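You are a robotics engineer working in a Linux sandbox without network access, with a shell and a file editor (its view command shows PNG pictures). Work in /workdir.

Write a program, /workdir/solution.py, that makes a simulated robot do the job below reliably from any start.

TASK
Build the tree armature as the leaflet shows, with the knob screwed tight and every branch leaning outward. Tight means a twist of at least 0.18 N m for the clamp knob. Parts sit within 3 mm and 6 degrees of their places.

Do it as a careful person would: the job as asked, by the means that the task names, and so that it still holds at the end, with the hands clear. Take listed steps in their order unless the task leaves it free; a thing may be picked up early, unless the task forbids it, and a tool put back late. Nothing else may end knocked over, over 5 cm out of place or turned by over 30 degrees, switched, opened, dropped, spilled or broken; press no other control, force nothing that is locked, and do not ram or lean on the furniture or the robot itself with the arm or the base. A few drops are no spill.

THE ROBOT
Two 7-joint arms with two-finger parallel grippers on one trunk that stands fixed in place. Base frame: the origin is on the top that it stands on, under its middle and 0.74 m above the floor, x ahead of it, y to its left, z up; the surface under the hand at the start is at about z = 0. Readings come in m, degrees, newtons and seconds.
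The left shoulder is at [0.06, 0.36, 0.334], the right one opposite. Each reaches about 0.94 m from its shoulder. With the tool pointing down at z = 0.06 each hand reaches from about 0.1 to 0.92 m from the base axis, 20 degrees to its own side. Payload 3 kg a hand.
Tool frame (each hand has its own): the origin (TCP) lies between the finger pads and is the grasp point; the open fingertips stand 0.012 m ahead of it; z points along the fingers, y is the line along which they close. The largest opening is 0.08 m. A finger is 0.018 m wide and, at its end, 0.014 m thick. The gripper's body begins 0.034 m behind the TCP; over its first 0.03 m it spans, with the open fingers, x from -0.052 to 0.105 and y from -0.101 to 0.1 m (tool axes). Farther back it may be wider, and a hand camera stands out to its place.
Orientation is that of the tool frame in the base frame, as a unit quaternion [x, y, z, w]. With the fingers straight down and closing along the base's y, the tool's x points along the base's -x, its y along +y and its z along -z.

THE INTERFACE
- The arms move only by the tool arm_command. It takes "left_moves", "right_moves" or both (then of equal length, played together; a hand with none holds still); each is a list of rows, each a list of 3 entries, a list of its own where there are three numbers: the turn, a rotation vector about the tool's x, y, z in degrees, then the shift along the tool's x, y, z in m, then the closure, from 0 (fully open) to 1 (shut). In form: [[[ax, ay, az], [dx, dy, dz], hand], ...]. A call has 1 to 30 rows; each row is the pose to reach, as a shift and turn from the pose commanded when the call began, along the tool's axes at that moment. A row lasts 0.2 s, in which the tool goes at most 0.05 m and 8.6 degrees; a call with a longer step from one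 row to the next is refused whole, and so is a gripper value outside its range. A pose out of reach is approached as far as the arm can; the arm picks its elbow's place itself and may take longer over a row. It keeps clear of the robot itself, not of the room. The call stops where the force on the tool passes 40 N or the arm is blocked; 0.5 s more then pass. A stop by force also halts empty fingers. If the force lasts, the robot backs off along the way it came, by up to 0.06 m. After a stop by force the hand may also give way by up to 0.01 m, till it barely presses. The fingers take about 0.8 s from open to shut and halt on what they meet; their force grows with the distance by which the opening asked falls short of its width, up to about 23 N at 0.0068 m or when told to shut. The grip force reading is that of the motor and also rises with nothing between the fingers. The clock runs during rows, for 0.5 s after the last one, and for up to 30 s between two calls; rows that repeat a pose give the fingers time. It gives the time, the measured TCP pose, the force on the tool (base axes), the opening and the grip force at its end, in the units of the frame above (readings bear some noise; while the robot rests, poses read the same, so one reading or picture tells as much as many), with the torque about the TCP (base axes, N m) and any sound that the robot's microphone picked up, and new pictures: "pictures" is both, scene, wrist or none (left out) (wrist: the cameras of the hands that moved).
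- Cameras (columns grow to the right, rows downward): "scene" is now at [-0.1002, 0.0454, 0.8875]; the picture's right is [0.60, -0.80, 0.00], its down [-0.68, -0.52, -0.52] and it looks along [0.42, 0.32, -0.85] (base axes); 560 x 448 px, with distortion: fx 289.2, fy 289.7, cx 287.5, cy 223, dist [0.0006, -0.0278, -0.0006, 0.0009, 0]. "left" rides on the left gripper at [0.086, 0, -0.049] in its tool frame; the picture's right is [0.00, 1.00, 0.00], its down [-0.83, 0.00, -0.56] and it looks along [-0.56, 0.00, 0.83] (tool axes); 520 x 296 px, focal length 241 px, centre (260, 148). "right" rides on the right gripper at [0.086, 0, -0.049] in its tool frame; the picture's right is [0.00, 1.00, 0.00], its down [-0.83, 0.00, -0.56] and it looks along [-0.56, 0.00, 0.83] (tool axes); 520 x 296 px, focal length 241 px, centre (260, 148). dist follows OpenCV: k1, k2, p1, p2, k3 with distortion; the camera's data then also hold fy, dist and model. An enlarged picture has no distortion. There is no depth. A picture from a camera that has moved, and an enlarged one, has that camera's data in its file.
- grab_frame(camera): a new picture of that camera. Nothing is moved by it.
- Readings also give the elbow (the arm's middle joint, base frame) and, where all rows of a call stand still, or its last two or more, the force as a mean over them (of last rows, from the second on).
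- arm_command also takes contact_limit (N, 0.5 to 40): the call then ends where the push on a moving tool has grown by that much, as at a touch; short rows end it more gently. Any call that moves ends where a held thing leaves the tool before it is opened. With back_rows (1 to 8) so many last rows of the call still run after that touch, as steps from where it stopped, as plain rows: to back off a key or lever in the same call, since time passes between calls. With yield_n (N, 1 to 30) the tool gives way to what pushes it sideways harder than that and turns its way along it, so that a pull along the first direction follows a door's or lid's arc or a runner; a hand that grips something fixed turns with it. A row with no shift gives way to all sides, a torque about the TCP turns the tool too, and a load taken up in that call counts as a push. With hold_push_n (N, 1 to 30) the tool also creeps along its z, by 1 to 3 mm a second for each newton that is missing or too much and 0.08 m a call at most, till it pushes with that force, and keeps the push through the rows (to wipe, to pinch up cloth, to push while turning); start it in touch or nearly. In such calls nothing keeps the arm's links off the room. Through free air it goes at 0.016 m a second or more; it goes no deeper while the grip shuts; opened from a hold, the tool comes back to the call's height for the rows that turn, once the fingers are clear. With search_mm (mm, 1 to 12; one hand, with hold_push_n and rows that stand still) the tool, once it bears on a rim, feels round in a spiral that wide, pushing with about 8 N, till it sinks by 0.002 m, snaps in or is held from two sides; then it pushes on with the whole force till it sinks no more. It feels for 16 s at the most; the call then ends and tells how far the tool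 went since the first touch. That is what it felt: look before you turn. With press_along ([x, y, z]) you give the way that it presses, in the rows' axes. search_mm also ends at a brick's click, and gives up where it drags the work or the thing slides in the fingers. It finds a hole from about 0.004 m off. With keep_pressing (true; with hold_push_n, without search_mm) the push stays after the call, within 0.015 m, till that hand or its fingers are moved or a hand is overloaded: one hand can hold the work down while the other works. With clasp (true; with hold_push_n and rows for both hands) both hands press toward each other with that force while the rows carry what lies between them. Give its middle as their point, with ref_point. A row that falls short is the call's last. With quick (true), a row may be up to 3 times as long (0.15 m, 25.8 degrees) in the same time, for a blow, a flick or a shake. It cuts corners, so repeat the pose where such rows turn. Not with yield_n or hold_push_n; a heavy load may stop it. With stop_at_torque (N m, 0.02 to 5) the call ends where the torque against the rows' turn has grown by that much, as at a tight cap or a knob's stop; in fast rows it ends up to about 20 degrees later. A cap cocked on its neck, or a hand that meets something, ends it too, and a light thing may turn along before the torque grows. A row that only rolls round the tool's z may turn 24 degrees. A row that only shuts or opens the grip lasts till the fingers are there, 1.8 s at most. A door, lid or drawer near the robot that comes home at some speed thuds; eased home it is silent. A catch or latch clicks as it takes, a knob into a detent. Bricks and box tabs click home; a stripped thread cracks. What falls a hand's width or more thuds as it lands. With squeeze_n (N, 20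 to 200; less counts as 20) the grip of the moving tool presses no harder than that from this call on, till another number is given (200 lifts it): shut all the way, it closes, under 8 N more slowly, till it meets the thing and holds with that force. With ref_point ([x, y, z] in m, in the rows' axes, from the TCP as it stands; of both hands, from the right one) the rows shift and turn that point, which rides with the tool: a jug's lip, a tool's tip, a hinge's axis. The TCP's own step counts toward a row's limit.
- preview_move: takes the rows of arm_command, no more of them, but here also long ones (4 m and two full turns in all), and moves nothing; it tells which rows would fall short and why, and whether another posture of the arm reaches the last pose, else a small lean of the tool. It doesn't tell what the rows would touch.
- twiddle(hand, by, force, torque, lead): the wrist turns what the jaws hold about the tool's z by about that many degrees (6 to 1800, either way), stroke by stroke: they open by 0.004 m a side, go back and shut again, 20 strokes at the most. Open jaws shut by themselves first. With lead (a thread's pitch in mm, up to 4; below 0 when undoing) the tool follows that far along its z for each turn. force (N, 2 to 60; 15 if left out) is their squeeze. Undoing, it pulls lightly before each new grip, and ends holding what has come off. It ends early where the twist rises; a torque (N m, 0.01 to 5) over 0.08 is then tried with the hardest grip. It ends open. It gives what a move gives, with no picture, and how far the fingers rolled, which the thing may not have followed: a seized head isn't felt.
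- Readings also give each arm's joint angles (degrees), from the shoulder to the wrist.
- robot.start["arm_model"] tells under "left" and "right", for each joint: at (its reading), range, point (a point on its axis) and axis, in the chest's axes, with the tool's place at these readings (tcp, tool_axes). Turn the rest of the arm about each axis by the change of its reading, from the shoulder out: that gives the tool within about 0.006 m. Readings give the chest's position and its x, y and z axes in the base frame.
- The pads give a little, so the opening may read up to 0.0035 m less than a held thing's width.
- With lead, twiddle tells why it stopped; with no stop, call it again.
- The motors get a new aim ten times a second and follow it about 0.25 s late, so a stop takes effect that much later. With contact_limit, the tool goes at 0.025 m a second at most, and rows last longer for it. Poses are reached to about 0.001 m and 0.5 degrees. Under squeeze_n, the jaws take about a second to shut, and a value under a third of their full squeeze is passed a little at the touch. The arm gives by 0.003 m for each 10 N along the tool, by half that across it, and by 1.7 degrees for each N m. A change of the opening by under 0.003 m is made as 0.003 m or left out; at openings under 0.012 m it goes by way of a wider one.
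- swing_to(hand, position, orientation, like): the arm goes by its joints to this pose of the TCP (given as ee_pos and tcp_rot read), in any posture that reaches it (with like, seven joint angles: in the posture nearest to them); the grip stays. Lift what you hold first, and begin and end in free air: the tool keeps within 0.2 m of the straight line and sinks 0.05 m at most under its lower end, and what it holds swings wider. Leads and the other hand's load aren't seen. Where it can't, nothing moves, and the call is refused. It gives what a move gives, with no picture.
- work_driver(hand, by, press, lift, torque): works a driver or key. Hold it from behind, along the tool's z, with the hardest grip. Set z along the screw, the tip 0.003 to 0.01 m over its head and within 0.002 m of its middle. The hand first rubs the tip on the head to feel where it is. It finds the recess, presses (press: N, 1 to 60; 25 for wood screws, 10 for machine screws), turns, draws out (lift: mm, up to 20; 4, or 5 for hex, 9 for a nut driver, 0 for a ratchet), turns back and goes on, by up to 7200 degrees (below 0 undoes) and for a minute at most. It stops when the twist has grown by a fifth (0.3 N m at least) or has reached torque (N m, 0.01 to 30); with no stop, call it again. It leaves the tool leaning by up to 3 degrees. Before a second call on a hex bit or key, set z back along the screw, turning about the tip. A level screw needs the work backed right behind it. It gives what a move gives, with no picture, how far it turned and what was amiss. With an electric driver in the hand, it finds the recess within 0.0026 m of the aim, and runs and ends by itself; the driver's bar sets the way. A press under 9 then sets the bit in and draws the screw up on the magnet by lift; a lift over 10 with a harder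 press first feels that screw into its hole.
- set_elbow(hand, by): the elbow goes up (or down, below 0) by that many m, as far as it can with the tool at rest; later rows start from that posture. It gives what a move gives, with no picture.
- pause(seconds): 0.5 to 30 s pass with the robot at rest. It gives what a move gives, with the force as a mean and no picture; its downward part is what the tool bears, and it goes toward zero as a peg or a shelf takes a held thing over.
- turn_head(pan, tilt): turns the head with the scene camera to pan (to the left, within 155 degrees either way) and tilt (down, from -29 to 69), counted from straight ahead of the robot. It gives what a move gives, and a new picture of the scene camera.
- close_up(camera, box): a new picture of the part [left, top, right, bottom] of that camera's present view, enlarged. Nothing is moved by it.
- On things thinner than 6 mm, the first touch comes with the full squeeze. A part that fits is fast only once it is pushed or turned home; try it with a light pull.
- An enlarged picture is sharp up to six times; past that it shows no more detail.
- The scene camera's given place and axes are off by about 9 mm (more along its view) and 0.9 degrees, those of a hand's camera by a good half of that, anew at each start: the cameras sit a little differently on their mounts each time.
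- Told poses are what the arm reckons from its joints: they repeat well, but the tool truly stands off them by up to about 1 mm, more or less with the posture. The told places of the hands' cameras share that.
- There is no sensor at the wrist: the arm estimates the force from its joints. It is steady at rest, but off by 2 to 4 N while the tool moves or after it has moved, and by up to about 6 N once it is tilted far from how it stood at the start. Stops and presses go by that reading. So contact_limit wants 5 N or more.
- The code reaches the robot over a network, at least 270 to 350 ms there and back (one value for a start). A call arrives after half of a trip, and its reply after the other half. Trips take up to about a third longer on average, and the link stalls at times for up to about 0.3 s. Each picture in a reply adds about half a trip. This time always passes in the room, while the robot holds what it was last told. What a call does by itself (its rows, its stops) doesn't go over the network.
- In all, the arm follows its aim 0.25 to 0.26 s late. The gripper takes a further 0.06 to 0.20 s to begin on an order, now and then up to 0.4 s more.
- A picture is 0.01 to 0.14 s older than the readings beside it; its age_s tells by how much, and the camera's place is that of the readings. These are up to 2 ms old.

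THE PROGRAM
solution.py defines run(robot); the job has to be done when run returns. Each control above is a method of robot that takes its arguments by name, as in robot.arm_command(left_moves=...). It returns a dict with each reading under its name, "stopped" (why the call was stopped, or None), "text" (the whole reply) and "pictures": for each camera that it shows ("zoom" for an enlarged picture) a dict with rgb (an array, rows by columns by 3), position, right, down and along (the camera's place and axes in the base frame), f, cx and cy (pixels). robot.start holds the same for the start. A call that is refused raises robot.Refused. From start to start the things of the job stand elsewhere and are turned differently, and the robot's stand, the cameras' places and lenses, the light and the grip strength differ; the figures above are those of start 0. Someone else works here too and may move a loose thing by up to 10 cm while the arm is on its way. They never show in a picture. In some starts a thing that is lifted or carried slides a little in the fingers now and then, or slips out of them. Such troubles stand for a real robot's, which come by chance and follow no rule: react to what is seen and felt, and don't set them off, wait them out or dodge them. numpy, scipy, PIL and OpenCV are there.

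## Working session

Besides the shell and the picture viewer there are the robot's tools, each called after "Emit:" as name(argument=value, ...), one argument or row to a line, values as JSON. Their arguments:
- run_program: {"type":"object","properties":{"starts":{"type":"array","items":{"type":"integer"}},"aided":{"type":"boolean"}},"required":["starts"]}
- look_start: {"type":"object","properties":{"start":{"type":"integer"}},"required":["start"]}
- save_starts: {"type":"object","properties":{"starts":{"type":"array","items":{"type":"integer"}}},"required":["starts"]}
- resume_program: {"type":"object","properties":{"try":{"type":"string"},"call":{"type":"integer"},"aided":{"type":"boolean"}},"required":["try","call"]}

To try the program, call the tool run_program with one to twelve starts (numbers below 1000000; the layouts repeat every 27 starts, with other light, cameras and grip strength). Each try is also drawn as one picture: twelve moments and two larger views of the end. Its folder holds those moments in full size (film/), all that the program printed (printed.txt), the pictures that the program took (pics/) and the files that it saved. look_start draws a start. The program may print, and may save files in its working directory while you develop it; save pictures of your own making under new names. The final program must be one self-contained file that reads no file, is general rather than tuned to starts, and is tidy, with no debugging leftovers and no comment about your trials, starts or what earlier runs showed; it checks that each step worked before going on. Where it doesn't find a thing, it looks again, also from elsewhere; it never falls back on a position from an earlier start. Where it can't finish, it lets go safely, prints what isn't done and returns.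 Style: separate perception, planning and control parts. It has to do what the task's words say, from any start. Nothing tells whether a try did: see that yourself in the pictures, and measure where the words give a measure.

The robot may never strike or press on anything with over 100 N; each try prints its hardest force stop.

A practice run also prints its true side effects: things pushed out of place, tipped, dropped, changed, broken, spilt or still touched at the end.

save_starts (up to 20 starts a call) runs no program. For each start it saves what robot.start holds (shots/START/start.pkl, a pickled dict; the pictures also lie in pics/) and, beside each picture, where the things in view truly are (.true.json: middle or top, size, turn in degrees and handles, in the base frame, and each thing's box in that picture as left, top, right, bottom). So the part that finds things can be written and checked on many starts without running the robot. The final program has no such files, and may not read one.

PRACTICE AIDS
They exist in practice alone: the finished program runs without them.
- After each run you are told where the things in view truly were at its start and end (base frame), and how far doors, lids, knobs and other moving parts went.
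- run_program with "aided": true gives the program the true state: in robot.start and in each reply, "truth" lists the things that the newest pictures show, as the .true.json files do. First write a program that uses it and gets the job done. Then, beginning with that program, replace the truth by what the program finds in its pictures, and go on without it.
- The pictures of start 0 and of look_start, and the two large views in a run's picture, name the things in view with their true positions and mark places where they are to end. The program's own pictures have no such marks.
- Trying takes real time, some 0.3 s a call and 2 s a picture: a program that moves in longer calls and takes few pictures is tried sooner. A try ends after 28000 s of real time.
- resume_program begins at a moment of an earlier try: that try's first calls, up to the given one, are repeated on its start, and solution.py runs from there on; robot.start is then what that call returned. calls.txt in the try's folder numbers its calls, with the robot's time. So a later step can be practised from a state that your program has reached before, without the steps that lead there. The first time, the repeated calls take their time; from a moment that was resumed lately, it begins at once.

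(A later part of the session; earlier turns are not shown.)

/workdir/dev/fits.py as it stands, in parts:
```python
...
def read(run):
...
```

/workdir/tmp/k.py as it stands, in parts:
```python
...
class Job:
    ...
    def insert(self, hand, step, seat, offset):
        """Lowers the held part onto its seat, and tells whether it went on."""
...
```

```bash
cd /workdir; cat src/c_perception.py src/c2_scene.py
```

```text
# ---------------------------------------------------------------- perception

ON_TABLE = np.array([1, 1, 0, 0, 0, 1.0])
SURE = 0.5
MAP_CELL = 3
MAP_X, MAP_Y = np.meshgrid(np.arange(0, 800, MAP_CELL), np.arange(-600, 1000, MAP_CELL))


class Camera:
    """A hand's camera: its pose on the tool, its lens, and the table's colour as it sees it."""

    def __init__(self, picture, tool):
        axes = Rotation.from_matrix(np.c_[picture['right'], picture['down'], picture['along']]).as_matrix()
        self.mount = inverse(tool) @ frame(1000 * np.array(picture['position']), axes)
        self.f, self.centre = picture['f'], np.array([picture['cx'], picture['cy']])
        self.size = np.array(picture['rgb'].shape[1::-1])
        self.white = None

    def box(self, tool, points):
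        """The part of the picture to enlarge so that it shows the points, or all of it."""
        middle, half = self.size / 2, self.size / 2
        if points is not None:
            local = apply(inverse(tool @ self.mount), points)
            pixels = np.clip(local[:, :2] / np.maximum(local[:, 2:], 1) * self.f + self.centre, 0, self.size)
            half = half * np.clip(((np.ptp(pixels, axis=0) + 30) / self.size).max(), 0.3, 1)
            middle = np.clip((pixels.min(0) + pixels.max(0)) / 2, half, self.size - half)
        return [int(round(value)) for value in (*(middle - half), *(middle + half))]


class View:
    """One picture, with the pose of the tool that carried the camera."""

    def __init__(self, picture, camera, tool, opening):
        self.camera, self.tool = camera, tool
        self.f, self.centre = picture['f'], np.array([picture['cx'], picture['cy']]) - 0.5
        self.image = cv2.GaussianBlur(np.log(picture['rgb'].astype(np.float32) + 10), (0, 0), 0.8)
        self.size = np.array(self.image.shape[1::-1])
        self.fingers = Thing('fingers', Kind(make_fingers(opening)), None, tool)
        self._edges = None

    @property
    def pose(self):
        return self.tool @ self.camera.mount

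    def project(self, points):
        local = apply(inverse(self.pose), points)
        return local[..., :2] / np.maximum(local[..., 2:], 1) * self.f + self.centre

    def covers(self, pixels, border=3):
        return ((pixels > border) & (pixels < self.size - 1 - border)).all(-1)

    def scale(self, point):
        """Pixels per mm at a point."""
        return self.f / max(apply(inverse(self.pose), point)[2], 30)

    def edges(self):
        """Edge strength from 0 to 1, in one map for each of eight directions of the normal."""
        if self._edges is None:
            dx, dy = (cv2.Sobel(self.image, cv2.CV_32F, i, 1 - i, scale=1 / 8) for i in (1, 0))
            xx, xy, yy = (cv2.GaussianBlur(p.sum(2), (0, 0), 1) for p in (dx * dx, dx * dy, dy * dy))
            maps = []
            for angle in np.arange(8) * np.pi / 8:
                across = np.sqrt(np.maximum((xx - yy) * np.cos(2 * angle) + 2 * xy * np.sin(2 * angle), 0))
                maps.append(across / (across + 0.04 + 0.3 * np.sqrt(xx + yy)))
            self._edges = np.array(maps, np.float32)
        return self._edges

    def colour(self, name):
        """Where the picture shows a colour, judged against the table."""
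        red, green, blue = np.moveaxis(self.image - self.camera.white, 2, 0)
        warm, yellow = red - green, green - blue
        if name == 'dark':
            around = cv2.morphologyEx(green, cv2.MORPH_CLOSE, np.ones((51, 51)))
            return (green < around - 0.5) & (green < -0.55) & (np.abs(warm) < 0.12) & (yellow < 0.1)
        return {'green': warm < -0.15,
                'yellow': (yellow > 0.42) & (warm > 0),
                'brown': (warm > 0.13) & (yellow > 0.13) & (yellow < 2.2 * warm),
                'wood': (warm > 0.02) & (yellow > 0.09) & (yellow > 1.55 * warm) & (yellow < 0.5)}[name]

    def clear(self):
        """Where the fingers don't hide the room."""
        mask = np.ones(self.size[::-1], np.uint8)
        for corners in self.fingers.shape.solids:
            hull = cv2.convexHull(self.project(apply(self.tool, corners)).round().astype(np.int32))
            cv2.fillConvexPoly(mask, hull, 0)
        return cv2.erode(mask, np.ones((25, 25)), borderValue=1)


def table_colour(views):
    return np.median(np.vstack([view.image[view.clear() > 0] for view in views]), axis=0)


def visible_samples(view, shape, pose, others):
    """The shape's edge samples that the view shows: their points and directions."""
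    eye = view.pose[:3, 3]
    points, directions, one, other, probes = np.moveaxis(shape.samples, 1, 0)
    local_eye = apply(inverse(pose), eye)
    facing = [((local_eye - points) * normal).sum(1) > 0 for normal in (one, other)]
    seen = np.where(shape.smooth, facing[0] != facing[1], facing[0] | facing[1])
    seen &= view.covers(view.project(apply(pose, points)))
    seen[seen] = ~shape.hides(probes[seen], local_eye)
    sight = apply(pose, shape.middle) - eye
    for thing in [view.fingers, *others]:
        nearest = eye + sight * np.clip((thing.middle - eye) @ sight / (sight @ sight), 0, 1)
        if np.linalg.norm(thing.middle - nearest) < thing.shape.radius + shape.radius:
            back = inverse(thing.pose)
            seen[seen] = ~thing.shape.hides(apply(back @ pose, probes[seen]), apply(back, eye))
    return points[seen], directions[seen]


def linearise(view, pose, samples, pivot):
    """Pixels and edge normals of samples, and how the pixels move with a nudge of the pivot."""
    points, directions = apply(pose, samples[0]), samples[1] @ pose[:3, :3].T
    pixels = view.project(points)
    normals = unit(view.project(points + 0.1 * directions) - pixels)[:, ::-1] * (1, -1)
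    axes, arms = pivot[:3, :3].T, points - pivot[:3, 3]
    moves = [*axes, *(np.radians(np.cross(axis, arms)) for axis in axes)]
    return pixels, normals, np.stack([(view.project(points + 0.01 * m) - pixels) / 0.01 for m in moves], -1)


def nearest_edges(view, pixels, normals, spread, length):
    """Offset (pixels) and strength of the likeliest edge of that length along each normal."""
    offsets = np.arange(-np.ceil(2.5 * spread) - 2, np.ceil(2.5 * spread) + 2.1, 0.5)
    profile = 0
    for side in np.linspace(-length / 2, length / 2, 5):
        at = (pixels + side * normals[:, ::-1] * (1, -1))[:, None] + offsets[:, None] * normals[:, None]
        profile = profile + cv2.remap(view.image, at.astype(np.float32), None, cv2.INTER_CUBIC,
                                      borderMode=cv2.BORDER_REPLICATE) / 5
    slope, offsets = np.linalg.norm(profile[:, 2:] - profile[:, :-2], axis=2), offsets[2:-2]
    before, here, after = slope[:, :-2], slope[:, 1:-1], slope[:, 2:]
    strength = ((here >= before) & (here > after)) * here / (here + 0.04)
    best = np.arange(len(pixels)), (strength * np.exp(-0.5 * (offsets / spread) ** 2)).argmax(1)
    fine = 0.25 * (before - after)[best] / np.minimum((before - 2 * here + after)[best], -1e-9)
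    return offsets[best[1]] + np.clip(fine, -0.3, 0.3), strength[best]


def edge_equations(view, pose, samples, pivot, spread):
    """Weighted linear equations for the nudge that lays the samples on the picture's edges."""
    pixels, normals, motion = linearise(view, pose, samples, pivot)
    scale = view.scale(apply(pose, samples[0].mean(0)))
    spread *= max(1, 0.25 * scale)
    offsets, strength = nearest_edges(view, pixels, normals, spread, max(4, 1.8 * scale))
    weight = strength / (1 + (offsets / spread) ** 2) / np.hypot(spread, 0.2 * scale)
    support = np.mean(np.clip(4 * strength - 0.8, 0, 1) * (np.abs(offsets) < 0.8 + 0.15 * scale))
    return np.einsum('ni,nij->nj', normals, motion) * weight[:, None], offsets * weight, support


def coarse_search(view, pose, samples, pivot, slack):
    """The nudge, within the slack, that lays the most samples on edges of their direction."""
    every = 1 + len(samples[0]) // 160
    pixels, normals, motion = linearise(view, pose, (samples[0][::every], samples[1][::every]), pivot)
    _, sizes, ways = np.linalg.svd((motion * slack).reshape(-1, 6) / np.sqrt(len(pixels)), full_matrices=False)
    cell = max(1.5, np.prod(5 * np.maximum(sizes[:3], 1)) ** (1 / 3) / 19)
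    ticks = [np.arange(-int(2.5 * s / cell), int(2.5 * s / cell) + 1) * cell / max(s, 1e-6) for s in sizes[:3]]
    grid = np.stack(np.meshgrid(*ticks), -1).reshape(-1, 3)
    grid = grid[(grid ** 2).sum(1) < 7.5]
    steps = grid @ ways[:3] * slack
    moved = (pixels + (steps @ motion.reshape(-1, 6).T).reshape(len(steps), -1, 2)).round().astype(int)
    moved = np.clip(moved, 0, view.size - 1)
    maps = view.edges()
    if cell > 2:
        maps = np.array([cv2.GaussianBlur(m, (0, 0), 0.4 * cell) for m in maps])
    channel = np.round(np.arctan2(normals[:, 1], normals[:, 0]) / np.pi * 8).astype(int) % 8
    scores = maps[channel, moved[..., 1], moved[..., 0]].mean(1) * (1 - 0.015 * (grid ** 2).sum(1))
    return steps[scores.argmax()], cell


class Match:
    """A fitted pose, the share of its edge samples that the picture bears out, and their number."""

    def __init__(self, pose, support=0.0, count=0):
        self.pose, self.support, self.count = pose, support, count


def fit(view, shape, guess, slack, others=(), pivot=None):
    """Fits a shape to a picture. The slack is the guess's likely error in the pivot's axes."""
    pivot = frame(guess[:3, 3]) if pivot is None else pivot
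    slack = np.maximum(slack, 1e-3)
    local, total = inverse(pivot) @ guess, np.zeros(6)
    for spread in (None, 2.0, 1.5, 1.2, 1.0, 1.0):
        moved = pivot @ nudge(total)
        if spread in (None, 2.0, 1.2):
            samples = visible_samples(view, shape, moved @ local, others)
            if len(samples[0]) < 12:
                return Match(guess)
        if spread is None:
            total, cell = coarse_search(view, guess, samples, pivot, slack)
            continue
        rows, offsets, support = edge_equations(view, moved @ local, samples, frame(moved[:3, 3], pivot[:3, :3]),
                                                max(spread, 0.6 * cell))
        cell /= 2
        total = total + np.linalg.solve(rows.T @ rows + np.diag(slack ** -2), rows.T @ offsets - total / slack ** 2)
    return Match(pivot @ nudge(total) @ local, support, len(offsets))


def adjust(sightings, things):
    """Refines the cameras' mounts and the poses of things on the table, all together.

    A sighting is a view, a thing and its match in that view.
    """
    cameras = list(dict.fromkeys(view.camera for view, _, _ in sightings))
    unknowns = cameras + list(dict.fromkeys(thing for _, thing, _ in sightings))
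    slack = np.concatenate([(5, 5, 5, 0.6, 0.6, 0.6) if u in cameras else 20 * ON_TABLE + 0.01 for u in unknowns])
    total = np.zeros(len(slack))
    seen = [inverse(view.pose) @ match.pose for view, _, match in sightings]
    samples = [visible_samples(view, thing.shape, match.pose, [t for t in things if t is not thing])
               for view, thing, match in sightings]
    for spread in (None, None, 2.0, 1.5, 1.2, 1.0, 1.0):
        normal, right = np.diag(slack ** -2), -total / slack ** 2
        for (view, thing, _), local, points in zip(sightings, seen, samples):
            if spread is None:
                pixels, normals, motion = linearise(view, thing.pose, points, thing.pose)
                offsets = ((view.project(apply(view.pose @ local, points[0])) - pixels) * normals).sum(1) / 3
                rows = np.einsum('ni,nij->nj', normals, motion) / 3
            else:
                rows, offsets, _ = edge_equations(view, thing.pose, points, thing.pose, spread)
            between = inverse(thing.pose) @ view.pose
            carry = np.array([difference(np.eye(4), between @ nudge(-0.01 * e) @ inverse(between))
                              for e in np.eye(6)]).T / 0.01
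            rows = np.hstack([rows @ carry, rows])
            at = np.concatenate([6 * unknowns.index(u) + np.arange(6) for u in (view.camera, thing)])
            normal[np.ix_(at, at)] += rows.T @ rows
            right[at] += rows.T @ offsets
        step = np.linalg.solve(normal, right)
        total += step
        for unknown, change in zip(unknowns, step.reshape(-1, 6)):
            if unknown in cameras:
                unknown.mount = unknown.mount @ nudge(change)
            else:
                unknown.pose = unknown.pose @ nudge(change)


def top_view(views, colour, height):
    """A map of the table: which share of the views show the colour at that height."""
    points = np.dstack([MAP_X, MAP_Y, np.full(MAP_X.shape, height)])
    total, weights = 0, 0.02
    for view in views:
        pixels = view.project(points).astype(np.float32)
        layers = np.dstack([view.colour(colour), np.ones(view.size[::-1])]) * view.clear()[..., None]
        layers = cv2.remap(layers.astype(np.float32), pixels, None, cv2.INTER_LINEAR)
        steep = unit(view.pose[:3, 3] - points)[..., 2] ** 3
        total, weights = total + layers[..., 0] * steep, weights + layers[..., 1] * steep
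    return total / weights


def spot(views, kind, count=3):
    """The likeliest poses of a kind of thing on the table, by its coloured pattern."""
    points = np.vstack([kind.inside, kind.outside])
    weights = np.r_[[1 / len(kind.inside)] * len(kind.inside), [-1 / len(kind.outside)] * len(kind.outside)]
    heights, layer = np.unique(points[:, 2].round(), return_inverse=True)
    maps = np.array([top_view(views, kind.colour, height) for height in heights])
    size = np.linalg.norm(points[:, :2], axis=1).max()
    stride = 1 + int(size / 70)
    cells = stride * np.argwhere(maps[layer[0], ::stride, ::stride] > 0.3)
    found = []
    for yaw in np.arange(0, max(kind.symmetry, 1), min(15, 500 / size)):
        offsets = np.round(apply(turn(Z, yaw), points)[:, 1::-1] / MAP_CELL).astype(int)
        at = np.clip((cells - offsets[0])[:, None] + offsets, 0, np.array(MAP_X.shape) - 1)
        scores = maps[layer, at[..., 0], at[..., 1]] @ weights
        found.append(np.c_[scores, (cells - offsets[0])[:, ::-1] * MAP_CELL + (MAP_X[0, 0], MAP_Y[0, 0]),
                           np.full(len(cells), yaw)])
    found, poses = np.vstack(found), []
    while len(poses) < count and len(found) and found[:, 0].max() > 0.25:
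        score, x, y, yaw = found[found[:, 0].argmax()]
        poses.append((score, shift(x, y) @ turn(Z, yaw)))
        found = found[np.hypot(found[:, 1] - x, found[:, 2] - y) > 0.7 * size]
    return poses



def best_fit(view, kind, guess, slack, others):
    """Fits a thing on the table; where its outline hides its turn, every turn is tried."""
    if kind not in RINGS and kind is not SPACER:
        return fit(view, kind.shape, guess, slack, others)
    slack = np.r_[slack[:5], 6]
    matches = [fit(view, kind.shape, guess @ turn(Z, angle), slack, others) for angle in range(0, 90, 15)]
    return max(matches, key=lambda match: match.support)


def sight(views, thing, guess, slack, others, most=4):
    """Fits a thing in the views that show it best, and gives the sightings and their support."""
    def merit(view):
        shown = len(visible_samples(view, thing.shape, guess, others)[0])
        middle = apply(guess, thing.shape.middle)
        return shown * view.scale(middle) * unit(view.pose[:3, 3] - middle)[2]

    merits = np.array([merit(view) for view in views])
    chosen = [views[i] for i in np.argsort(-merits)[:most] if merits[i] > 0.2 * merits.max()]
    sightings = [(view, thing, best_fit(view, thing.kind, guess, slack, others)) for view in chosen]
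    sightings.sort(key=lambda sighting: -sighting[2].support)
    support = np.mean([match.support for _, _, match in sightings[:2]] or 0)
    return [s for s in sightings if s[2].support > 0.4 and distance(s[2].pose, sightings[0][2].pose) < 25], support


class Scene:
    """The things of the job, and where they are believed to be."""

    def __init__(self):
        self.board, self.holder, self.leaflet = Thing('board', BOARD), Thing('holder', HOLDER), Thing('leaflet', LEAFLET)
        self.rings = [Thing(f'{size} ring', kind) for size, kind in zip(('large', 'medium', 'small'), RINGS)]
        self.lower_hub, self.upper_hub = Thing('four-way hub', FOUR_WAY_HUB), Thing('two-way hub', TWO_WAY_HUB)
        self.spacer, self.knob = Thing('spacer', SPACER), Thing('knob', KNOB)
        self.post = Thing('post', POST, self.holder, shift(116.3, -8.5, 5))
        slots = [shift(38 * i - 120, -9, 5) @ turn(Z, 90) @ turn(Y, 3) for i in range(6)]
        self.long_branches = [Thing('long branch', LONG_BRANCH, self.holder, slot) for slot in slots[:4]]
        self.short_branches = [Thing('short branch', SHORT_BRANCH, self.holder, slot) for slot in slots[4:]]
        self.things = [self.board, self.leaflet, self.holder, *self.rings, self.lower_hub, self.upper_hub,
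                       self.spacer, self.knob, self.post, *self.long_branches, *self.short_branches]

    def known(self, *without):
        return [thing for thing in self.things if thing.pose is not None and thing not in without]

    def missing(self):
        return [thing for thing in self.things if thing.local is None]

    def group(self, base):
        """A thing with all that it carries: the members, and their joint shape."""
        members, shape = [thing for thing in self.things if thing.rides_on(base)], Shape()
        for member in members:
            shape.join(member.shape, inverse(base.pose) @ member.pose)
        return members, shape

    def identify(self, views, thing, least, error=3, most=4):
        """Finds a missing thing on the table, apart from the known ones. Gives its sightings, if any."""
        best, best_worth, others = [], 0, self.known()
        free = [(score, pose) for score, pose in spot(views, thing.kind, 12)
                if all(other.gap([pose[:3, 3] + 8 * Z])[0] > 6 for other in others)]
        for score, pose in free[:4]:
            if score + 1 > best_worth:
                sightings, support = sight(views, thing, pose, error * ON_TABLE, others, most)
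                if support > least and score + support > best_worth:
                    best, best_worth = sightings, score + support
        if best:
            thing.pose = best[0][2].pose
        return best

    def orient_holder(self, views):
        """Tells the holder's two ends apart by what stands in it."""
        members, shape = self.group(self.holder)
        whole, others = Thing('holder', Kind(shape)), self.known(*members)
        self.holder.pose = max((self.holder.pose @ turn(Z, angle) for angle in (0, 180)),
                               key=lambda pose: sight(views, whole, pose, ON_TABLE, others)[1])

    def calibrate(self, views):
        """Finds all things in views from all round, and corrects the cameras' mounts by them."""
        for camera in {view.camera for view in views}:
            camera.white = table_colour([view for view in views if view.camera is camera])
        sightings = self.identify(views, self.board, 0.4, error=6, most=8)
        if sightings:
            adjust(sightings, [self.board])
            sightings, _ = sight(views, self.board, self.board.pose, 2 * ON_TABLE, [], 8)
        sightings += self.find(views, 0.4)
        sure = [sighting for sighting in sightings if sighting[1] is not self.leaflet]
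        if sure:
            adjust(sure, self.known())

    def find(self, views, least):
        """Looks for the missing things, and gives their sightings."""
        sightings = []
        for thing in self.missing():
            found = self.identify(views, thing, least)
            if found and thing is self.holder:
                self.orient_holder(views)
                found, _ = sight(views, thing, thing.pose, ON_TABLE, self.known(thing))
            sightings += found
        return sightings

    def refit(self, view, thing, slack, pivot=None, whole=False):
        """Corrects a thing's pose from a view, and tells whether the view bears it out."""
        members, shape = self.group(thing) if whole else ([thing], thing.shape)
        others = self.known(*members)
        if thing.carrier is None and not whole:
            match = best_fit(view, thing.kind, thing.pose, np.array(slack), others)
        else:
            match = fit(view, shape, thing.pose, np.array(slack), others, pivot)
        if match.support > SURE:
            thing.pose = match.pose
        return match.support > SURE
```

```bash
cd /workdir; cat dev/mk.sh dev/logwrap.py dev/calls.py dev/t_mock.py dev/fits.py; ls runs | tail -20; ls runs/014_start5
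```

```text
#!/bin/bash
cd /workdir
cat src/a_geometry.py src/b_models.py src/c_perception.py src/c2_scene.py src/d1_kinematics.py src/d2_planner.py $(ls src/e_*.py src/f_*.py 2>/dev/null) > tmp/k.py
if [ "$1" = dev ]; then cat tmp/k.py dev/logwrap.py > solution.py; fi
if [ "$1" = final ]; then cp tmp/k.py solution.py; fi


# ---- development wrapper (not part of the final program)
import pickle as _pickle, traceback as _tb, time as _time
np.set_printoptions(precision=1, suppress=True, linewidth=200)
class _Log:
    def __init__(s, robot):
        s._r = robot; s.start = robot.start; s.Refused = robot.Refused; s._f = open('log.pkl', 'wb'); s._t = open('trace.txt', 'w'); s.n = -1; s.clock = 0; s._w('start', {}, robot.start)
    def say(s, *a): print('%d %.0fs' % (s.n, s.clock), *a, file=s._t, flush=True)
    def _w(s, name, kw, r):
        if name != 'fit': s.n += 1
        if isinstance(r, dict):
            s.clock = r.get('clock', s.clock)
            r = dict(r); r['pictures'] = {k: dict(p, rgb=cv2.imencode('.png', p['rgb'], [cv2.IMWRITE_PNG_COMPRESSION, 1])[1]) for k, p in (r.get('pictures') or {}).items()}
        _pickle.dump((name, kw, r), s._f); s._f.flush()
    def __getattr__(s, name):
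        def call(**kw):
            try: r = getattr(s._r, name)(**kw)
            except s.Refused as e:
                s._w(name, kw, str(e)); s.say('REFUSED', name, e); raise
            s._w(name, kw, r)
            if r.get('stopped') and not kw.get('contact_limit'): s.say('STOPPED', name, r['stopped'][:150])
            for line in r['text'].split('\n'):
                if any(w in line for w in ('thud', 'click', 'crack', 'sound')): s.say('SOUND', line[:120])
            return r
        return call
def _hook(cls, name, after):
    f = getattr(cls, name)
    def g(*a, **k):
        try: r = f(*a, **k)
        except Trouble as e:
            if not getattr(e, 'told', 0): _L.say('TROUBLE', name, e); e.told = 1
            raise
        after(r, *a, **k); return r
    setattr(cls, name, g)
def _state(h): r = h.link.reading; return 'at %s F %s w %.1f' % (h.pose[:3, 3], np.array(r[h.side + '_contact_force']), h.opening)
def _install():
    fit0 = fit; last = []
    def fit1(*a, **k): m = fit0(*a, **k); last.append(m); return m
    globals()['fit'] = fit1
    refit0 = Scene.refit
    def refit1(s, view, thing, slack, pivot=None, whole=False):
        before = thing.pose; snap = [t.pose for t in s.things]; last.clear()
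        ok = refit0(s, view, thing, slack, pivot, whole); m = max(last, key=lambda m: m.support); p = before if pivot is None else pivot
        _L._w('fit', dict(n=view.n, mount=view.camera.mount, white=view.camera.white, tool=view.tool, opening=view.opening, poses=snap, thing=s.things.index(thing), slack=slack, pivot=pivot, whole=whole,
                          members=[i for i, t in enumerate(s.things) if (t.rides_on(thing) if whole else t is thing)], result=m.pose, support=m.support, held=isinstance(thing.carrier, Hand)), None)
        _L.say('  fit', 'held' if isinstance(thing.carrier, Hand) else '', thing.name, '%.2f/%d' % (m.support, m.count), difference(p, m.pose @ inverse(before) @ p), 'at', m.pose[:3, 3], '' if ok else 'FAILED'); return ok
    Scene.refit = refit1
    def looked(v, h, *a, **k): v.n = _L.n; v.opening = h.opening
    _hook(Hand, 'look', looked)
    _hook(Hand, 'glide', lambda r, h, g, *a, **k: np.abs(difference(h.pose, g)).max() > 0.6 and _L.say('  glide err', difference(g, h.pose)))
    _hook(Hand, 'feel', lambda r, h, g, *a, **k: _L.say('  feel err', difference(g, h.pose), _state(h), (r or '')[:60]))
    _hook(Hand, 'swing', lambda r, h, g, q: np.abs(q - h.link.reading[h.side + '_joint angles']).max() > 12 and _L.say('  swing', q, h.link.reading[h.side + '_joint angles']))
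    _hook(Hand, 'screw', lambda r, h, *a, **k: _L.say('  screw', r, _state(h), h.link.reading['stopped']))
    _hook(Job, 'reach', lambda r, j, p, *a, **k: _L.say('REACH', p.name, r.hand.side, 'tilt %.0f yaw %.0f cost %.1f' % (180 - lean(r.goal), heading(r.goal), r.cost), np.array(r.hand.link.reading[r.hand.side + '_joint angles'])))
    _hook(Job, 'grip', lambda r, j, p, *a, **k: _L.say('  grip', _state(r.hand), r.hand.link.reading[r.hand.side + '_gripper_force']))
    _hook(Job, 'insert', lambda r, j, h, st, seat, *a: _L.say('INSERT', st.part.name, r, a, difference(st.pose(seat, st.release), st.part.pose)))
    _hook(Job, 'search', lambda r, j, *a, **k: None)
    _hook(Job, 'follow', lambda r, j, *a, **k: None)
    _hook(Job, 'mount', lambda r, j, st: _L.say('MOUNTED', st.part.name, 'wall %.0f' % (_time.time() - _T0)))
    _hook(Scene, 'find', lambda r, s, *a: _L.say('FIND', [(t.name, t.pose[:2, 3]) for t in dict.fromkeys(x[1] for x in r)], 'missing', [t.name for t in s.missing()]))
_run = run
def run(robot):
    global _L, _T0
    _T0 = _time.time(); _L = _Log(robot); _install()
    try: _run(_L)
    except Exception: _L.say(_tb.format_exc()); print(_tb.format_exc()[-100:])
    print('clock %.0f wall %.0f calls %d' % (_L.clock, _time.time() - _T0, _L.n))
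from fits import *
def tool(st,h): return frame(1000*np.array(st[h+'_ee_pos']),Rotation.from_quat(st[h+'_tcp_rot']).as_matrix())
if __name__=='__main__':
  for a in sys.argv[1:]:
    run,*ns=a.split(':'); C,F=read(run)
    for n in map(int,ns):
        name,kw,r=C[n]; h=kw.get('hand') or ('left' if 'left_moves' in kw else 'right'); st=[c[2] for c in C[:n] if isinstance(c[2],dict) and 'left_ee_pos' in c[2]][-1]
        p=tool(st,h); print(run,n,name,h,'from',p[:3,3],'yaw %.0f tilt %.0f'%(heading(p),180-lean(p)),np.array(st[h+'_joint angles']))
        if name=='swing_to':
            g=frame(1000*np.array(kw['position']),Rotation.from_quat(kw['orientation']).as_matrix()); print('   to',g[:3,3],'yaw %.0f tilt %.0f'%(heading(g),180-lean(g)),np.array(kw['like']))
        if isinstance(r,str): print('   ',r); continue
        p=tool(r,h); print('   at',p[:3,3],np.array(r[h+'_joint angles']),[l for l in r['text'].split('\n') if not l.startswith(('left_','right_','chest','head','clock'))])
from plot import *
import k,draw
class Fake:
    class Refused(Exception): pass
    def __init__(s,st): s.start=dict(st); s.st=dict(st); s.n=0
    def put(s,h,p):
        s.st=dict(s.st); s.st[h+'_ee_pos']=list(p[:3,3]/1000); s.st[h+'_tcp_rot']=list(Rotation.from_matrix(p[:3,:3]).as_quat()); s.st['stopped']=None
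    def arm_command(s,**kw):
        for h in('left','right'):
            if h+'_moves' in kw:
                r=kw[h+'_moves']; assert len(r)<=30 or print('rows',len(r)) is None
                s.put(h,tool(s.st,h)@nudge(np.r_[1000*np.array(r[-1][1]),r[-1][0]])); s.st[h+'_grip_width']=max(0.08*(1-r[-1][2]),s.w/1000 if r[-1][2]==1 else 0)
        return s.st
    def swing_to(s,hand,position,orientation,like):
        s.put(hand,frame(1000*np.array(position),Rotation.from_quat(orientation).as_matrix())); return s.st
    def twiddle(s,**kw): return dict(s.st,stopped='torque asked')
ims=[]
for s in sys.argv[1:]:
    t0=time.time(); st,sc=scene_of(s); st['pictures']=pickle.load(open('/workdir/shots/3/start.pkl','rb'))['pictures']
    F=Fake(st); F.w=0; job=Job(F); job.scene.__dict__.update(sc.__dict__); job.survey=lambda:None
    k.Hand.look=lambda s,p=None:1; k.Scene.refit=lambda *a,**kw:True
    out=[]; pl=job.planner
    def reach(part,*a,_f=job.reach,**kw):
        r=_f(part,*a,**kw); F.w=r.grip.width; out.append(' %s:%s%.0f/%.1f'%(part.name[:3],r.hand.side[0],180-lean(r.goal),r.cost)); return r
    def fetch(step,_f=job.fetch):
        h,seat=_f(step); out.append('>%.1f'%pl.placing(h,Grip(inverse(step.part.local),h.opening),step)[1].cost)
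        if step.part.kind is POST: ims.append(plot(job.scene,txt=str(int(s)%27)))
        return h,seat
    job.reach=reach; job.fetch=fetch
    try: job.build()
    except Trouble as e: out.append(' FAIL %s'%e)
    print(int(s)%27,job.scene.board.pose[:2,3],''.join(out),'%.0fs'%(time.time()-t0),flush=True)
draw.grid(ims,5)
import sys,time,pickle,os; sys.path.insert(0,'/workdir/dev'); sys.path.insert(0,'/workdir/tmp')
import cv2,glob,numpy as np
import k,draw
from k import *
np.set_printoptions(precision=1,suppress=True,linewidth=200)
def read(run):
    run=sorted(glob.glob(f'/workdir/runs/{run}'))[0]; C=[]; F=[]
    with open(run+'/log.pkl','rb') as f:
        while True:
            try: n,kw,r=pickle.load(f)
            except (EOFError,pickle.UnpicklingError): break
            if n=='fit': F.append(kw)
            else: C.append((n,kw,r))
    return C,F
class Cam: pass
def view_of(C,f):
    p=dict(C[f['n']][2]['pictures']['zoom']); p['rgb']=cv2.imdecode(p['rgb'],1); c=Cam(); c.mount,c.white=f['mount'],f['white']
    return View(p,c,f['tool'],f['opening'])
def setup(f):
    sc=Scene()
    for t,p in zip(sc.things,f['poses']): t.carrier=None; t.local=p
    t=sc.things[f['thing']]; mem=[sc.things[i] for i in f['members']]; shape=Shape()
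    for m in mem: shape.join(m.shape,inverse(t.pose)@m.pose)
    return sc,t,shape,sc.known(*mem)
NAMES=[t.name for t in Scene().things]
def show(C,f,pose=None,s=1.3,txt=''):
    v=view_of(C,f); sc,t,shape,others=setup(f); im=draw.base(v,s); draw.dots(im,k,v,shape,f['result'] if pose is None else pose,others,s)
    cv2.putText(im,f"{f['n']} {t.name} {f['support']:.2f} {txt}",(4,16),0,0.55,(255,0,0),2); return im
def truth_of(C,n,name):
    return [t for t in C[n][2].get('truth') or [] if name.split()[0] in t['name'] and name.split()[-1] in t['name']]
if __name__=='__main__':
    ims=[]
    for a in sys.argv[1:]:
        run,*ns=a.split(':'); C,F=read(run)
        for n in ns:
            n,_,nm=n.partition('/'); ims+=[show(C,f) for f in F if f['n']==int(n) and nm in NAMES[f['thing']]][-1:]
    draw.grid(ims,2)
012_start27
012_start28
012_start29
012_start31
012_start32
012_start33
012_start34
012_start36
012_start38
012_start39
013_start1
013_start2
013_start7
013_start9
014_start0
014_start1
014_start10
014_start3
014_start5
014_start8
calls.txt
film
film.png
log.pkl
pics
printed.txt
solution.py
trace.txt
```

```bash
cd /workdir; grep -n "" runs/014_start5/trace.txt | sed -n '/REACH four/,$p' | cut -c1-190 | head -90
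```

```text
12:63 140s REACH four-way hub left tilt 0 yaw -139 cost 0.1 [ 27.4  20.4  -0.5 156.5   2.    3.1  66.3]
13:64 142s   grip at [398.5 191.6  15.5] F [0.2 1.7 0.6] w 36.2 35.6
14:70 159s   feel err [-0.   0.1 -1.7 -0.1 -0.1 -0.1] at [300.  720.3  15.5] F [1.6 0.5 2.3] w 36.2 stopped in row 9 (left hand): the force on the tool changed 
15:72 163s   glide err [ 0.1 -0.4  0.7 -0.  -0.  -0. ]
16:73 167s   glide err [-0.2 -1.  -0.2 -0.  -0.  -0. ]
17:80 181s   fit  board 0.95/236 [ 2.8 -0.3 -1.  -0.   0.1 -0.1] at [357.3 362.6  -1. ] 
18:82 188s   feel err [ 0.6 -0.6 -1.2  0.2  0.2 -0.2] at [357.5 363.2  39.3] F [0.8 0.6 1.2] w 43.5 
19:82 188s REACH board right tilt 15 yaw 9 cost 0.2 [ 55.   65.5  23.5  64.5 -44.8  51.7 -96.6]
20:83 190s   grip at [357.4 363.1  39.3] F [-0.2  2.5 -1.4] w 25.9 36.7
21:84 195s   feel err [-2.5 -6.7 -2.2  0.2  0.2 -0.1] at [403.3 268.8  39.5] F [ 1.1 -2.2  0.3] w 25.9 stopped in row 24 (right hand): the force on the tool passed
22:86 199s   glide err [-1.1 -1.1 -0.6 -0.   0.   0. ]
23:87 199s   fit  board 0.95/234 [-2.6  0.7 -0.4 -0.   0.   0.1] at [400.5 268.6  -0.4] 
24:88 203s   glide err [-1.2 -1.8 -0.2 -0.   0.   0. ]
25:93 213s   glide err [ 0.9  0.2  0.3 -0.1 -0.1  0.1]
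26:95 214s   fit  holder 0.98/115 [ 0.   0.3 -0.5  0.   0.   0. ] at [409.9 639.7  -0.5] 
27:96 214s   fit  post 0.94/125 [-0.2  0.3  0.1  0.3 -0.   0.1] at [378.4 527.6   4.6] 
28:97 217s   glide err [ 0.2 -0.7 -0.1 -0.1  0.2  0.2]
29:98 222s   feel err [-0.5 -0.2 -0.4 -0.1  0.2  0.2] at [378.2 527.4 130. ] F [-0.1  0.6  1.6] w 32.1 
30:98 222s REACH post left tilt 0 yaw 168 cost 0.1 [-26.5  -6.8  -1.4 163.7  -0.6  22.9 -39.1]
31:99 224s   grip at [378.2 527.4 130.1] F [-0.1  0.9  1.5] w 15.9 36.5
32:104 233s   fit  board 0.98/191 [-2.5  0.4  0.4  0.  -0.   0.2] at [397.9 268.5   0.4] 
33:105 233s   fit held post 0.98/87 [-0.8 -0.4 -0.  -0.1  0.2 -0.2] at [401.2 268.6  74.4] 
34:107 238s   feel err [-0.4 -0.7 -0.9 -0.2  0.1 -0.1] at [398.  268.  149.8] F [-0.1  1.   2.4] w 15.9 stopped in row 7 (left hand): the force on the tool changed 
35:107 238s INSERT post True ((0, 0),) [ 0.3  0.1 -1.1 -0.1  0.2  0.1]
36:110 242s   fit  board 0.94/125 [-0.1  0.1  0.8  0.  -0.  -0.1] at [397.8 268.6   0.8] 
37:111 242s   fit  post 0.88/125 [ 0.2  0.5 -0.   0.1  0.  -0.1] at [398.4 268.5  25.8] 
38:111 242s MOUNTED post wall 507
39:115 252s   glide err [-0.1  1.2  0.7  0.  -0.  -0.1]
40:119 259s   fit  large ring 0.90/148 [ 0.7  0.3 -1.4 -0.   0.   1.8] at [293.3 146.2  -1.4] 
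41:120 262s   glide err [-0.2 -0.7  0.  -0.1 -0.  -0. ]
42:121 267s   feel err [-0.  -0.1 -0.3 -0.1 -0.   0.1] at [293.3 146.1  15.9] F [ 0.  -0.2  1.4] w 75.9 
43:121 267s REACH large ring right tilt 0 yaw -170 cost 0.1 [ 64.4  34.6   0.8 123.2  -0.9  22.1  56.3]
44:122 268s   grip at [293.3 146.1  16. ] F [-0.1  0.   1.4] w 56.7 36.5
45:127 277s   fit  board 0.94/127 [-0.2 -0.  -0.8  0.   0.  -0. ] at [397.6 268.6  -0.8] 
46:128 277s   fit  post 0.92/81 [-0.  -0.  -0.2  0.4 -0.1 -0.2] at [398.3 268.5  24. ] 
47:129 277s   fit held large ring 0.98/138 [-0.1  0.1  0.6  0.1 -0.2  0.2] at [398.1 268.5 228.1] 
48:131 284s   feel err [-0.1 -0.2 -0.4 -0.1  0.   0.2] at [397.1 267.9 152.3] F [0.  0.9 0.6] w 56.7 
49:131 284s INSERT large ring True ((0, 0),) [-0.2 -0.1  0.4  0.  -0.1 -0.2]
50:134 287s   fit  board 0.93/102 [ 0.3  0.1 -0.6  0.  -0.  -0.1] at [397.9 268.7  -0.6] 
51:135 287s   fit  post 0.91/146 [ 0.2  0.2 -0.  -0.3 -0.  -0.5] at [398.7 268.4  24.1] 
52:135 287s   fit  large ring 0.90/110 [-0.  -0.1 -0.2 -0.1 -0.  -0.1] at [398.6 268.4  48. ] 
53:135 287s MOUNTED large ring wall 584
54:140 299s   fit  medium ring 0.97/149 [ 0.   0.5 -1.3 -0.  -0.  90.5] at [236.   57.9  -1.3] 
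55:142 308s   feel err [-0.1  0.3 -0.2 -0.2  0.2 -0. ] at [235.8  58.2  15.9] F [-0.4 -0.5  1.8] w 65.9 
56:142 308s REACH medium ring right tilt 0 yaw -125 cost 0.1 [ 63.7  25.5   2.5 143.3  -4.4  11.4  15.8]
57:143 310s   grip at [235.8  58.2  16. ] F [-0.3 -0.5  1.9] w 46.7 35.6
58:148 319s   fit  board 1.00/103 [-0.1 -0.1 -0.6  0.  -0.   0.1] at [397.8 268.5  -0.6] 
59:149 319s   fit  post 0.94/110 [-0.1  0.3 -0.1  0.6  0.   0.2] at [399.  268.4  24. ] 
60:150 319s   fit held medium ring 0.97/142 [ 0.4  0.5  0.8 -0.  -0.  -0.1] at [397.6 269.  226.6] 
61:152 326s   feel err [-0.2  0.3  0.3  0.   0.1  0.1] at [397.7 268.5 151.7] F [-0.3 -1.9  1.4] w 46.7 
62:152 326s INSERT medium ring True ((0, 0),) [ 0.3 -0.1 -0.3  0.1  0.  -0.1]
63:155 329s   fit  board 0.94/102 [-0.1  0.2 -0.6  0.  -0.  -0. ] at [397.7 268.7  -0.6] 
64:156 329s   fit  post 0.97/187 [ 0.  -0.2 -0.  -0.2 -0.   0.5] at [398.7 268.5  23.9] 
65:156 329s   fit  medium ring 0.93/107 [ 0.1  0.1 -0.2  0.3  0.  -0. ] at [398.1 268.6  63.7] 
66:156 329s MOUNTED medium ring wall 658
67:161 344s   fit  small ring 0.95/149 [ 2.3 -3.1 -1.6  0.  -0.   1.3] at [483.6  41.4  -1.6] 
68:163 352s   feel err [ 0.1 -0.2 -0.3  0.1  0.   0.1] at [483.8  41.5  15.7] F [-0.3 -1.7  0.2] w 55.9 
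69:163 352s REACH small ring right tilt 0 yaw -15 cost 0.1 [  34.6   37.8    8.1  117.2  -11.3   25.7 -113.5]
70:164 354s   grip at [483.8  41.6  16. ] F [-0.3 -1.7  0.2] w 36.7 35.5
71:169 362s   fit  board 0.94/102 [ 0.8 -0.  -0.3  0.   0.  -0. ] at [398.5 268.8  -0.3] 
72:170 362s   fit  post 0.86/152 [ 0.1 -0.6  0.2 -0.7  0.1  0. ] at [398.7 268.4  24.4] 
73:171 362s   fit held small ring 0.95/139 [ 0.3 -0.   0.3  0.1 -0.2  0.1] at [396.1 269.1 227.1] 
74:173 369s   feel err [ 0.5 -0.1  0.2  0.1  0.1  0.2] at [398.9 268.7 152.1] F [-1.6  0.8 -1. ] w 36.7 
75:173 369s INSERT small ring True ((0, 0),) [ 0.1 -0.5 -0.2 -0.1 -0.1 -0.2]
76:176 372s   fit  board 0.92/103 [ 0.4 -0.  -0.3  0.   0.   0.1] at [398.9 268.8  -0.3] 
77:177 372s   fit  post 0.91/230 [-0.  -0.3 -0.1 -0.8 -0.1 -0.6] at [398.6 268.3  24.3] 
78:177 372s   fit  small ring 0.91/109 [ 0.2 -0.1 -0.3 -0.5 -0.   0. ] at [399.3 268.7  80. ] 
79:177 372s MOUNTED small ring wall 742
80:185 389s   fit  four-way hub 0.94/505 [-0.8  0.1 -0.3 -0.  -0.   0.2] at [300.1 720.8  -0.3] 
81:187 396s   feel err [ 0.1 -0.4  0.3 -0.2  0.   0.2] at [300.3 720.4  15.4] F [0.3 0.9 2.1] w 54.0 
82:187 396s REACH four-way hub left tilt 0 yaw -138 cost 0.1 [-54.   24.   -1.6 147.1   3.    8.8 -17.1]
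83:188 397s   grip at [300.3 720.3  15.4] F [0.3 0.7 1.9] w 36.2 36.1
84:193 407s   fit  board 1.00/102 [-0.9  1.3 -0.4 -0.   0.  -0. ] at [397.9 270.   -0.4] 
85:194 407s   fit  post 0.83/245 [ 0.   0.5 -0.1  0.4  0.4 -0.4] at [398.1 269.7  24.1] 
86:195 407s   fit held four-way hub 0.89/259 [ 0.  -0.7 -0.2  0.1 -0.2 -0. ] at [401.7 268.4 227.5] 
87:197 413s   feel err [-0.4 -0.2 -0.2  0.   0.   0. ] at [399.  269.4 150.8] F [-0.7  1.8  1.6] w 36.2 
88:197 413s INSERT four-way hub True ((0, 0),) [-0.1  0.4  0.2  0.  -0.  -0. ]
89:200 417s   fit  board 0.91/78 [-0.1 -0.2 -0.2 -0.   0.  -0.1] at [397.9 269.8  -0.2] 
90:201 417s   fit  post 0.93/601 [ 0.4  0.2  0.3  0.4 -0.1  1.2] at [398.5 269.2  24.6] 
91:201 417s   fit  four-way hub 0.94/470 [ 0.1 -0.   0.1 -0.  -0.1 -0. ] at [398.4 268.8  96.7] 
92:201 417s MOUNTED four-way hub wall 851
93:206 428s   fit  spacer 1.00/119 [ 0.1 -0.6 -0.2  0.  -0.  -0.3] at [217.5 529.8  -0.2] 
94:208 435s   feel err [ 0.2 -0.   0.   0.1  0.1 -0.3] at [217.5 529.6  23.9] F [0.  0.7 1.9] w 42.1 
95:208 435s REACH spacer left tilt 30 yaw -90 cost 0.9 [-54.8  11.9   2.1 165.1  34.1  32.3   4.1]
96:211 441s TROUBLE grip the grip missed the spacer
97:214 445s   fit  spacer 0.05/139 [-2.6  2.  -0.  -0.  -0.  17.1] at [215.4 527.2  -0. ] FAILED
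98:221 458s FIND [] missing ['spacer']
99:225 465s FIND [] missing ['spacer']
100:229 474s FIND [('spacer', array([155.6, 517.8]))] missing []
101:232 483s   glide err [-0.2  0.2  0.6 -0.1 -0.1 -0.2]
```

```bash
cd /workdir; cat > tmp/q.py <<'E'
import sys; sys.path.insert(0,'/workdir/dev')
from calls import *
C,F=read('014_start5')
for n in range(203,216):
    name,kw,r=C[n]
    t=[(x['name'],np.round(1000*np.array(x.get('middle') or x.get('top')))) for x in (r.get('truth') or []) if 'spacer' in x['name']]
    print(n,name,r.get('clock'),np.round(1000*np.array(r['left_ee_pos']),1) if 'left_ee_pos' in r else '',r.get('left_grip_width'),t, list(r['pictures']))
print(C[208][2]['text'])
E
python tmp/q.py; sed -n '/MOUNTED spacer/,$p' runs/014_start5/trace.txt | cut -c1-200 | head -70
```

```text
203 swing_to 423.8 [277.  595.6 316.5] 0.0551 [] []
204 arm_command 426.5 [216.5 529.5 104.2] 0.0551 [] []
205 arm_command 428.2 [216.5 529.5 104.3] 0.0421 [] []
253 521s MOUNTED spacer wall 1046
261 537s   fit  two-way hub 0.85/231 [-0.3 -0.4 -2.   0.   0.  -0. ] at [371.2  57.   -2. ] 
263 543s   feel err [-0.3  0.3  0.5  0.   0.2  0. ] at [370.9  57.3  13.5] F [ 0.2 -1.6  0.1] w 43.7 
263 543s REACH two-way hub right tilt 0 yaw -90 cost 0.1 [ 48.8  31.6   3.6 130.4  -6.4  18.3 -32. ]
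264 545s   grip at [370.8  57.3  13.6] F [ 0.3 -1.7  1. ] w 25.9 36.3
269 554s   fit  board 0.97/90 [ 0.8 -1.  -0.7  0.  -0.   0.2] at [398.6 268.3  -0.7] 
270 554s   fit  post 0.91/414 [-0.3 -0.2 -0.8 -0.3 -0.5 -0.1] at [398.7 267.6  22.8] 
271 554s   fit held two-way hub 0.87/140 [ 0.6  0.5  0.1 -0.1 -0.2  0.1] at [397.4 267.4 227.1] 
273 560s   feel err [-1.  -0.3 -1.9  0.   0.  -0.1] at [398.7 270.2 160.4] F [-1.4  0.5  2.5] w 25.9 
273 560s INSERT two-way hub True ((0, 0),) [ 1.  -0.3 -0.1 -0.   0.   0.1]
276 564s   fit  board 1.00/88 [-0.2 -0.1 -0.5  0.  -0.  -0.1] at [398.5 268.2  -0.5] 
277 564s   fit  post 0.87/556 [-0.5  0.  -0.2 -0.2  0.2  0.3] at [398.4 268.   22.7] 
277 564s   fit  two-way hub 0.89/224 [ 0.3 -0.1 -0.3 -0.3 -0.4  0.1] at [399.  268.6 144.4] 
277 564s MOUNTED two-way hub wall 1141
280 574s   glide err [-0.7 -0.1  0.2 -0.2  0.1 -0.2]
285 581s   fit  knob 0.85/80 [ 0.2  0.5  0.  -0.  -0.  -0. ] at [306.5 609.5   0. ] 
287 589s   feel err [-0.1  0.4  0.1  0.1 -0.1  0.1] at [306.4 609.9  18.9] F [0.1 0.6 2.3] w 48.1 
287 589s REACH knob left tilt 0 yaw -151 cost 0.2 [-46.8  18.    0.4 161.4  -3.7   0.5 -14.1]
288 591s   grip at [306.3 609.9  19. ] F [0.1 0.7 2.7] w 29.2 35.9
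293 601s   fit  board 0.95/78 [-0.8  0.9  0.5 -0.   0.  -0.2] at [397.6 269.    0.5] 
294 601s   fit  post 0.90/641 [ 0.5  0.1  0.4  0.6  0.  -0. ] at [397.9 268.4  24.2] 
295 601s   fit held knob 0.89/59 [-0.4  0.4  0.2  0.2  1.5 -0. ] at [399.5 268.6 215.1] 
297 606s   feel err [-0.4  0.2 -2.5  0.2  0.3  0.1] at [397.  268.3 193.2] F [-0.4  1.6  2.3] w 28.9 stopped in row 4 (left hand): the force on the tool changed 
297 606s INSERT knob True ((0, 0),) [ 0.2  0.2  0.5 -0.3  0.2 -0.1]
300 609s   fit  board 0.94/67 [ 0.2  0.4 -0.3  0.   0.   0.2] at [397.7 269.4  -0.3] 
301 609s   fit  post 0.89/366 [ 0.8  0.   0.6  0.3  0.  -0.2] at [398.3 268.   24. ] 
301 609s   fit  knob 0.90/80 [-0.4 -0.1 -0.1 -0.9  0.1  0. ] at [397.  268.  173.3] 
301 609s MOUNTED knob wall 1229
304 615s   fit  board 0.98/82 [-0.4 -1.4 -0.9  0.  -0.  -0.1] at [397.5 268.   -0.9] 
305 615s   fit  post 0.88/326 [-0.5  0.3  0.3 -0.2 -0.2 -0.2] at [398.3 267.   23.7] 
305 615s   fit  knob 0.86/80 [-0.1 -0.2  0.2 -0.5 -0.4 -0. ] at [397.4 267.8 173.3] 
307 623s   feel err [ 0.1  0.  -0.4 -0.3 -0.1 -0.2] at [397.4 267.5 192.7] F [0.3 1.4 1.3] w 48.1 
307 623s REACH knob left tilt 1 yaw 99 cost 0.0 [  6.4 -20.7  10.5 163.9   4.4  36.6 -68.5]
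308 690s   screw False at [397.8 265.5 188.6] F [-0.4  2.8  2. ] w 45.9 None
309 752s   screw False at [397.1 266.8 186.4] F [-0.2  2.2  1.4] w 44.8 None
310 795s STOPPED twiddle the twist at the wrist rose to the torque asked for
310 795s   screw True at [396.9 266.9 185.4] F [-0.2  1.7  1.8] w 44.6 the twist at the wrist rose to the torque asked for
312 796s   fit  board 1.00/77 [-0.9 -0.8 -0.8  0.   0.  -1.2] at [396.8 267.1  -0.8] 
313 796s   fit  post 0.89/345 [-0.4  0.2  0.2 -0.4 -0.1 -1.7] at [397.5 266.5  24.1] 
313 796s   fit  knob 0.87/78 [ 0.1  0.   0.   0.1 -0.1  0.3] at [397.3 267.2 166.1] 
314 800s   glide err [ 0.6 -0.8  0.1 -0.   0.  -0. ]
318 808s   fit  holder 1.00/97 [ 0.2 -1.3 -0.8  0.  -0.  -0. ] at [408.6 639.8  -0.8] 
319 808s   fit  long branch 1.00/76 [0.1 0.2 0.9 0.2 0.3 0.2] at [424.3 759.2   5. ] 
321 815s   feel err [ 0.   0.2  0.2 -0.1  0.1  0.2] at [438.8 755.9  54. ] F [-1.5  1.7  2. ] w 17.5 
321 815s REACH long branch left tilt 3 yaw -12 cost 2.6 [  9.8  48.1 -53.9 121.2  55.8  43.7  87.3]
322 817s   grip at [438.7 756.2  54.1] F [-0.9  1.2  1.5] w 9.5 36.1
327 828s   fit  board 0.95/132 [ 0.4  1.2  0.2  0.  -0.  -0. ] at [397.  268.3   0.2] 
328 828s   fit  post 0.95/366 [-0.5 -0.8 -0.3 -0.   0.3  0.3] at [396.9 268.3  24.7] 
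328 828s   fit  four-way hub 0.95/242 [-0.2 -0.1 -0.3 -0.1 -0.1  0.1] at [396.6 268.5  96.6] 
329 828s   fit held long branch 0.96/55 [ 0.7 -0.2 -0.1 -0.2 -0.9 -0. ] at [401.2 224.1 147. ] 
331 834s   feel err [ 1.3 -0.5 -2.2 -0.1  0.1 -0.3] at [402.8 213.6 149.8] F [-0.7  0.5  6.5] w 9.5 
331 834s INSERT long branch True ((0, 0),) [ 1.3  0.4  0.2 -0.1 -0.1  0.3]
334 838s   fit  board 0.94/143 [-0.1 -0.4  0.4 -0.  -0.   0. ] at [397.  267.9   0.4] 
335 838s   fit  post 0.91/368 [ 0.8 -0.  -0.  -0.2  2.   0.2] at [396.7 267.8  24.9] 
335 838s   fit  long branch 0.98/60 [ 0.2 -0.   0.2  0.1  2.1 -0.1] at [401.7 222.5  98.6] 
335 838s MOUNTED long branch wall 2286
338 848s   glide err [-0.7 -0.1  0.   0.1  0.1 -0.1]
340 850s   fit  holder 0.96/114 [-0.2 -0.2 -0.8  0.  -0.   0.1] at [408.4 640.   -0.8] 
341 850s   fit  long branch 1.00/76 [ 0.3 -0.   0.3 -0.1 -0.1 -0.1] at [416.4 722.    4.5] 
342 853s   glide err [-0.6  0.1  0.3  0.2 -0.  -0.1]
343 857s   feel err [-0.2  0.1  0.1  0.2 -0.  -0.1] at [430.4 719.2  53.8] F [0.7 0.8 1.2] w 17.5 
343 857s REACH long branch left tilt 3 yaw -12 cost 2.9 [ 17.1  46.8 -56.7 127.3  59.5  42.4  86.4]
344 859s   grip at [430.4 719.2  53.8] F [1.  1.2 1.1] w 9.5 36.1
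345 861s   glide err [-0.2  0.3 -0.7 -0.1 -0.1  0. ]
347 863s REFUSED swing_to it found no way there; nothing moved
347 863s TROUBLE swing swing_to was refused: it found no way there; nothing moved
349 865s REFUSED swing_to it found no way there; nothing moved
349 865s TROUBLE swing swing_to was refused: it found no way there; nothing moved
349 865s Traceback (most recent call last):
  File "solution.py", line 1070, in callTraceback (most recent call last):
  File "/workdir/tmp/q.py", line 6, in <module>
    t=[(x['name'],np.round(1000*np.array(x.get('middle') or x.get('top')))) for x in (r.get('truth') or []) if 'spacer' in x['name']]
                           ~~~~^~~~~~~~~~~~~~~~~~~~~~~~~~~~~~~~~~~~~~~~~~
TypeError: unsupported operand type(s) for *: 'int' and 'NoneType'
```

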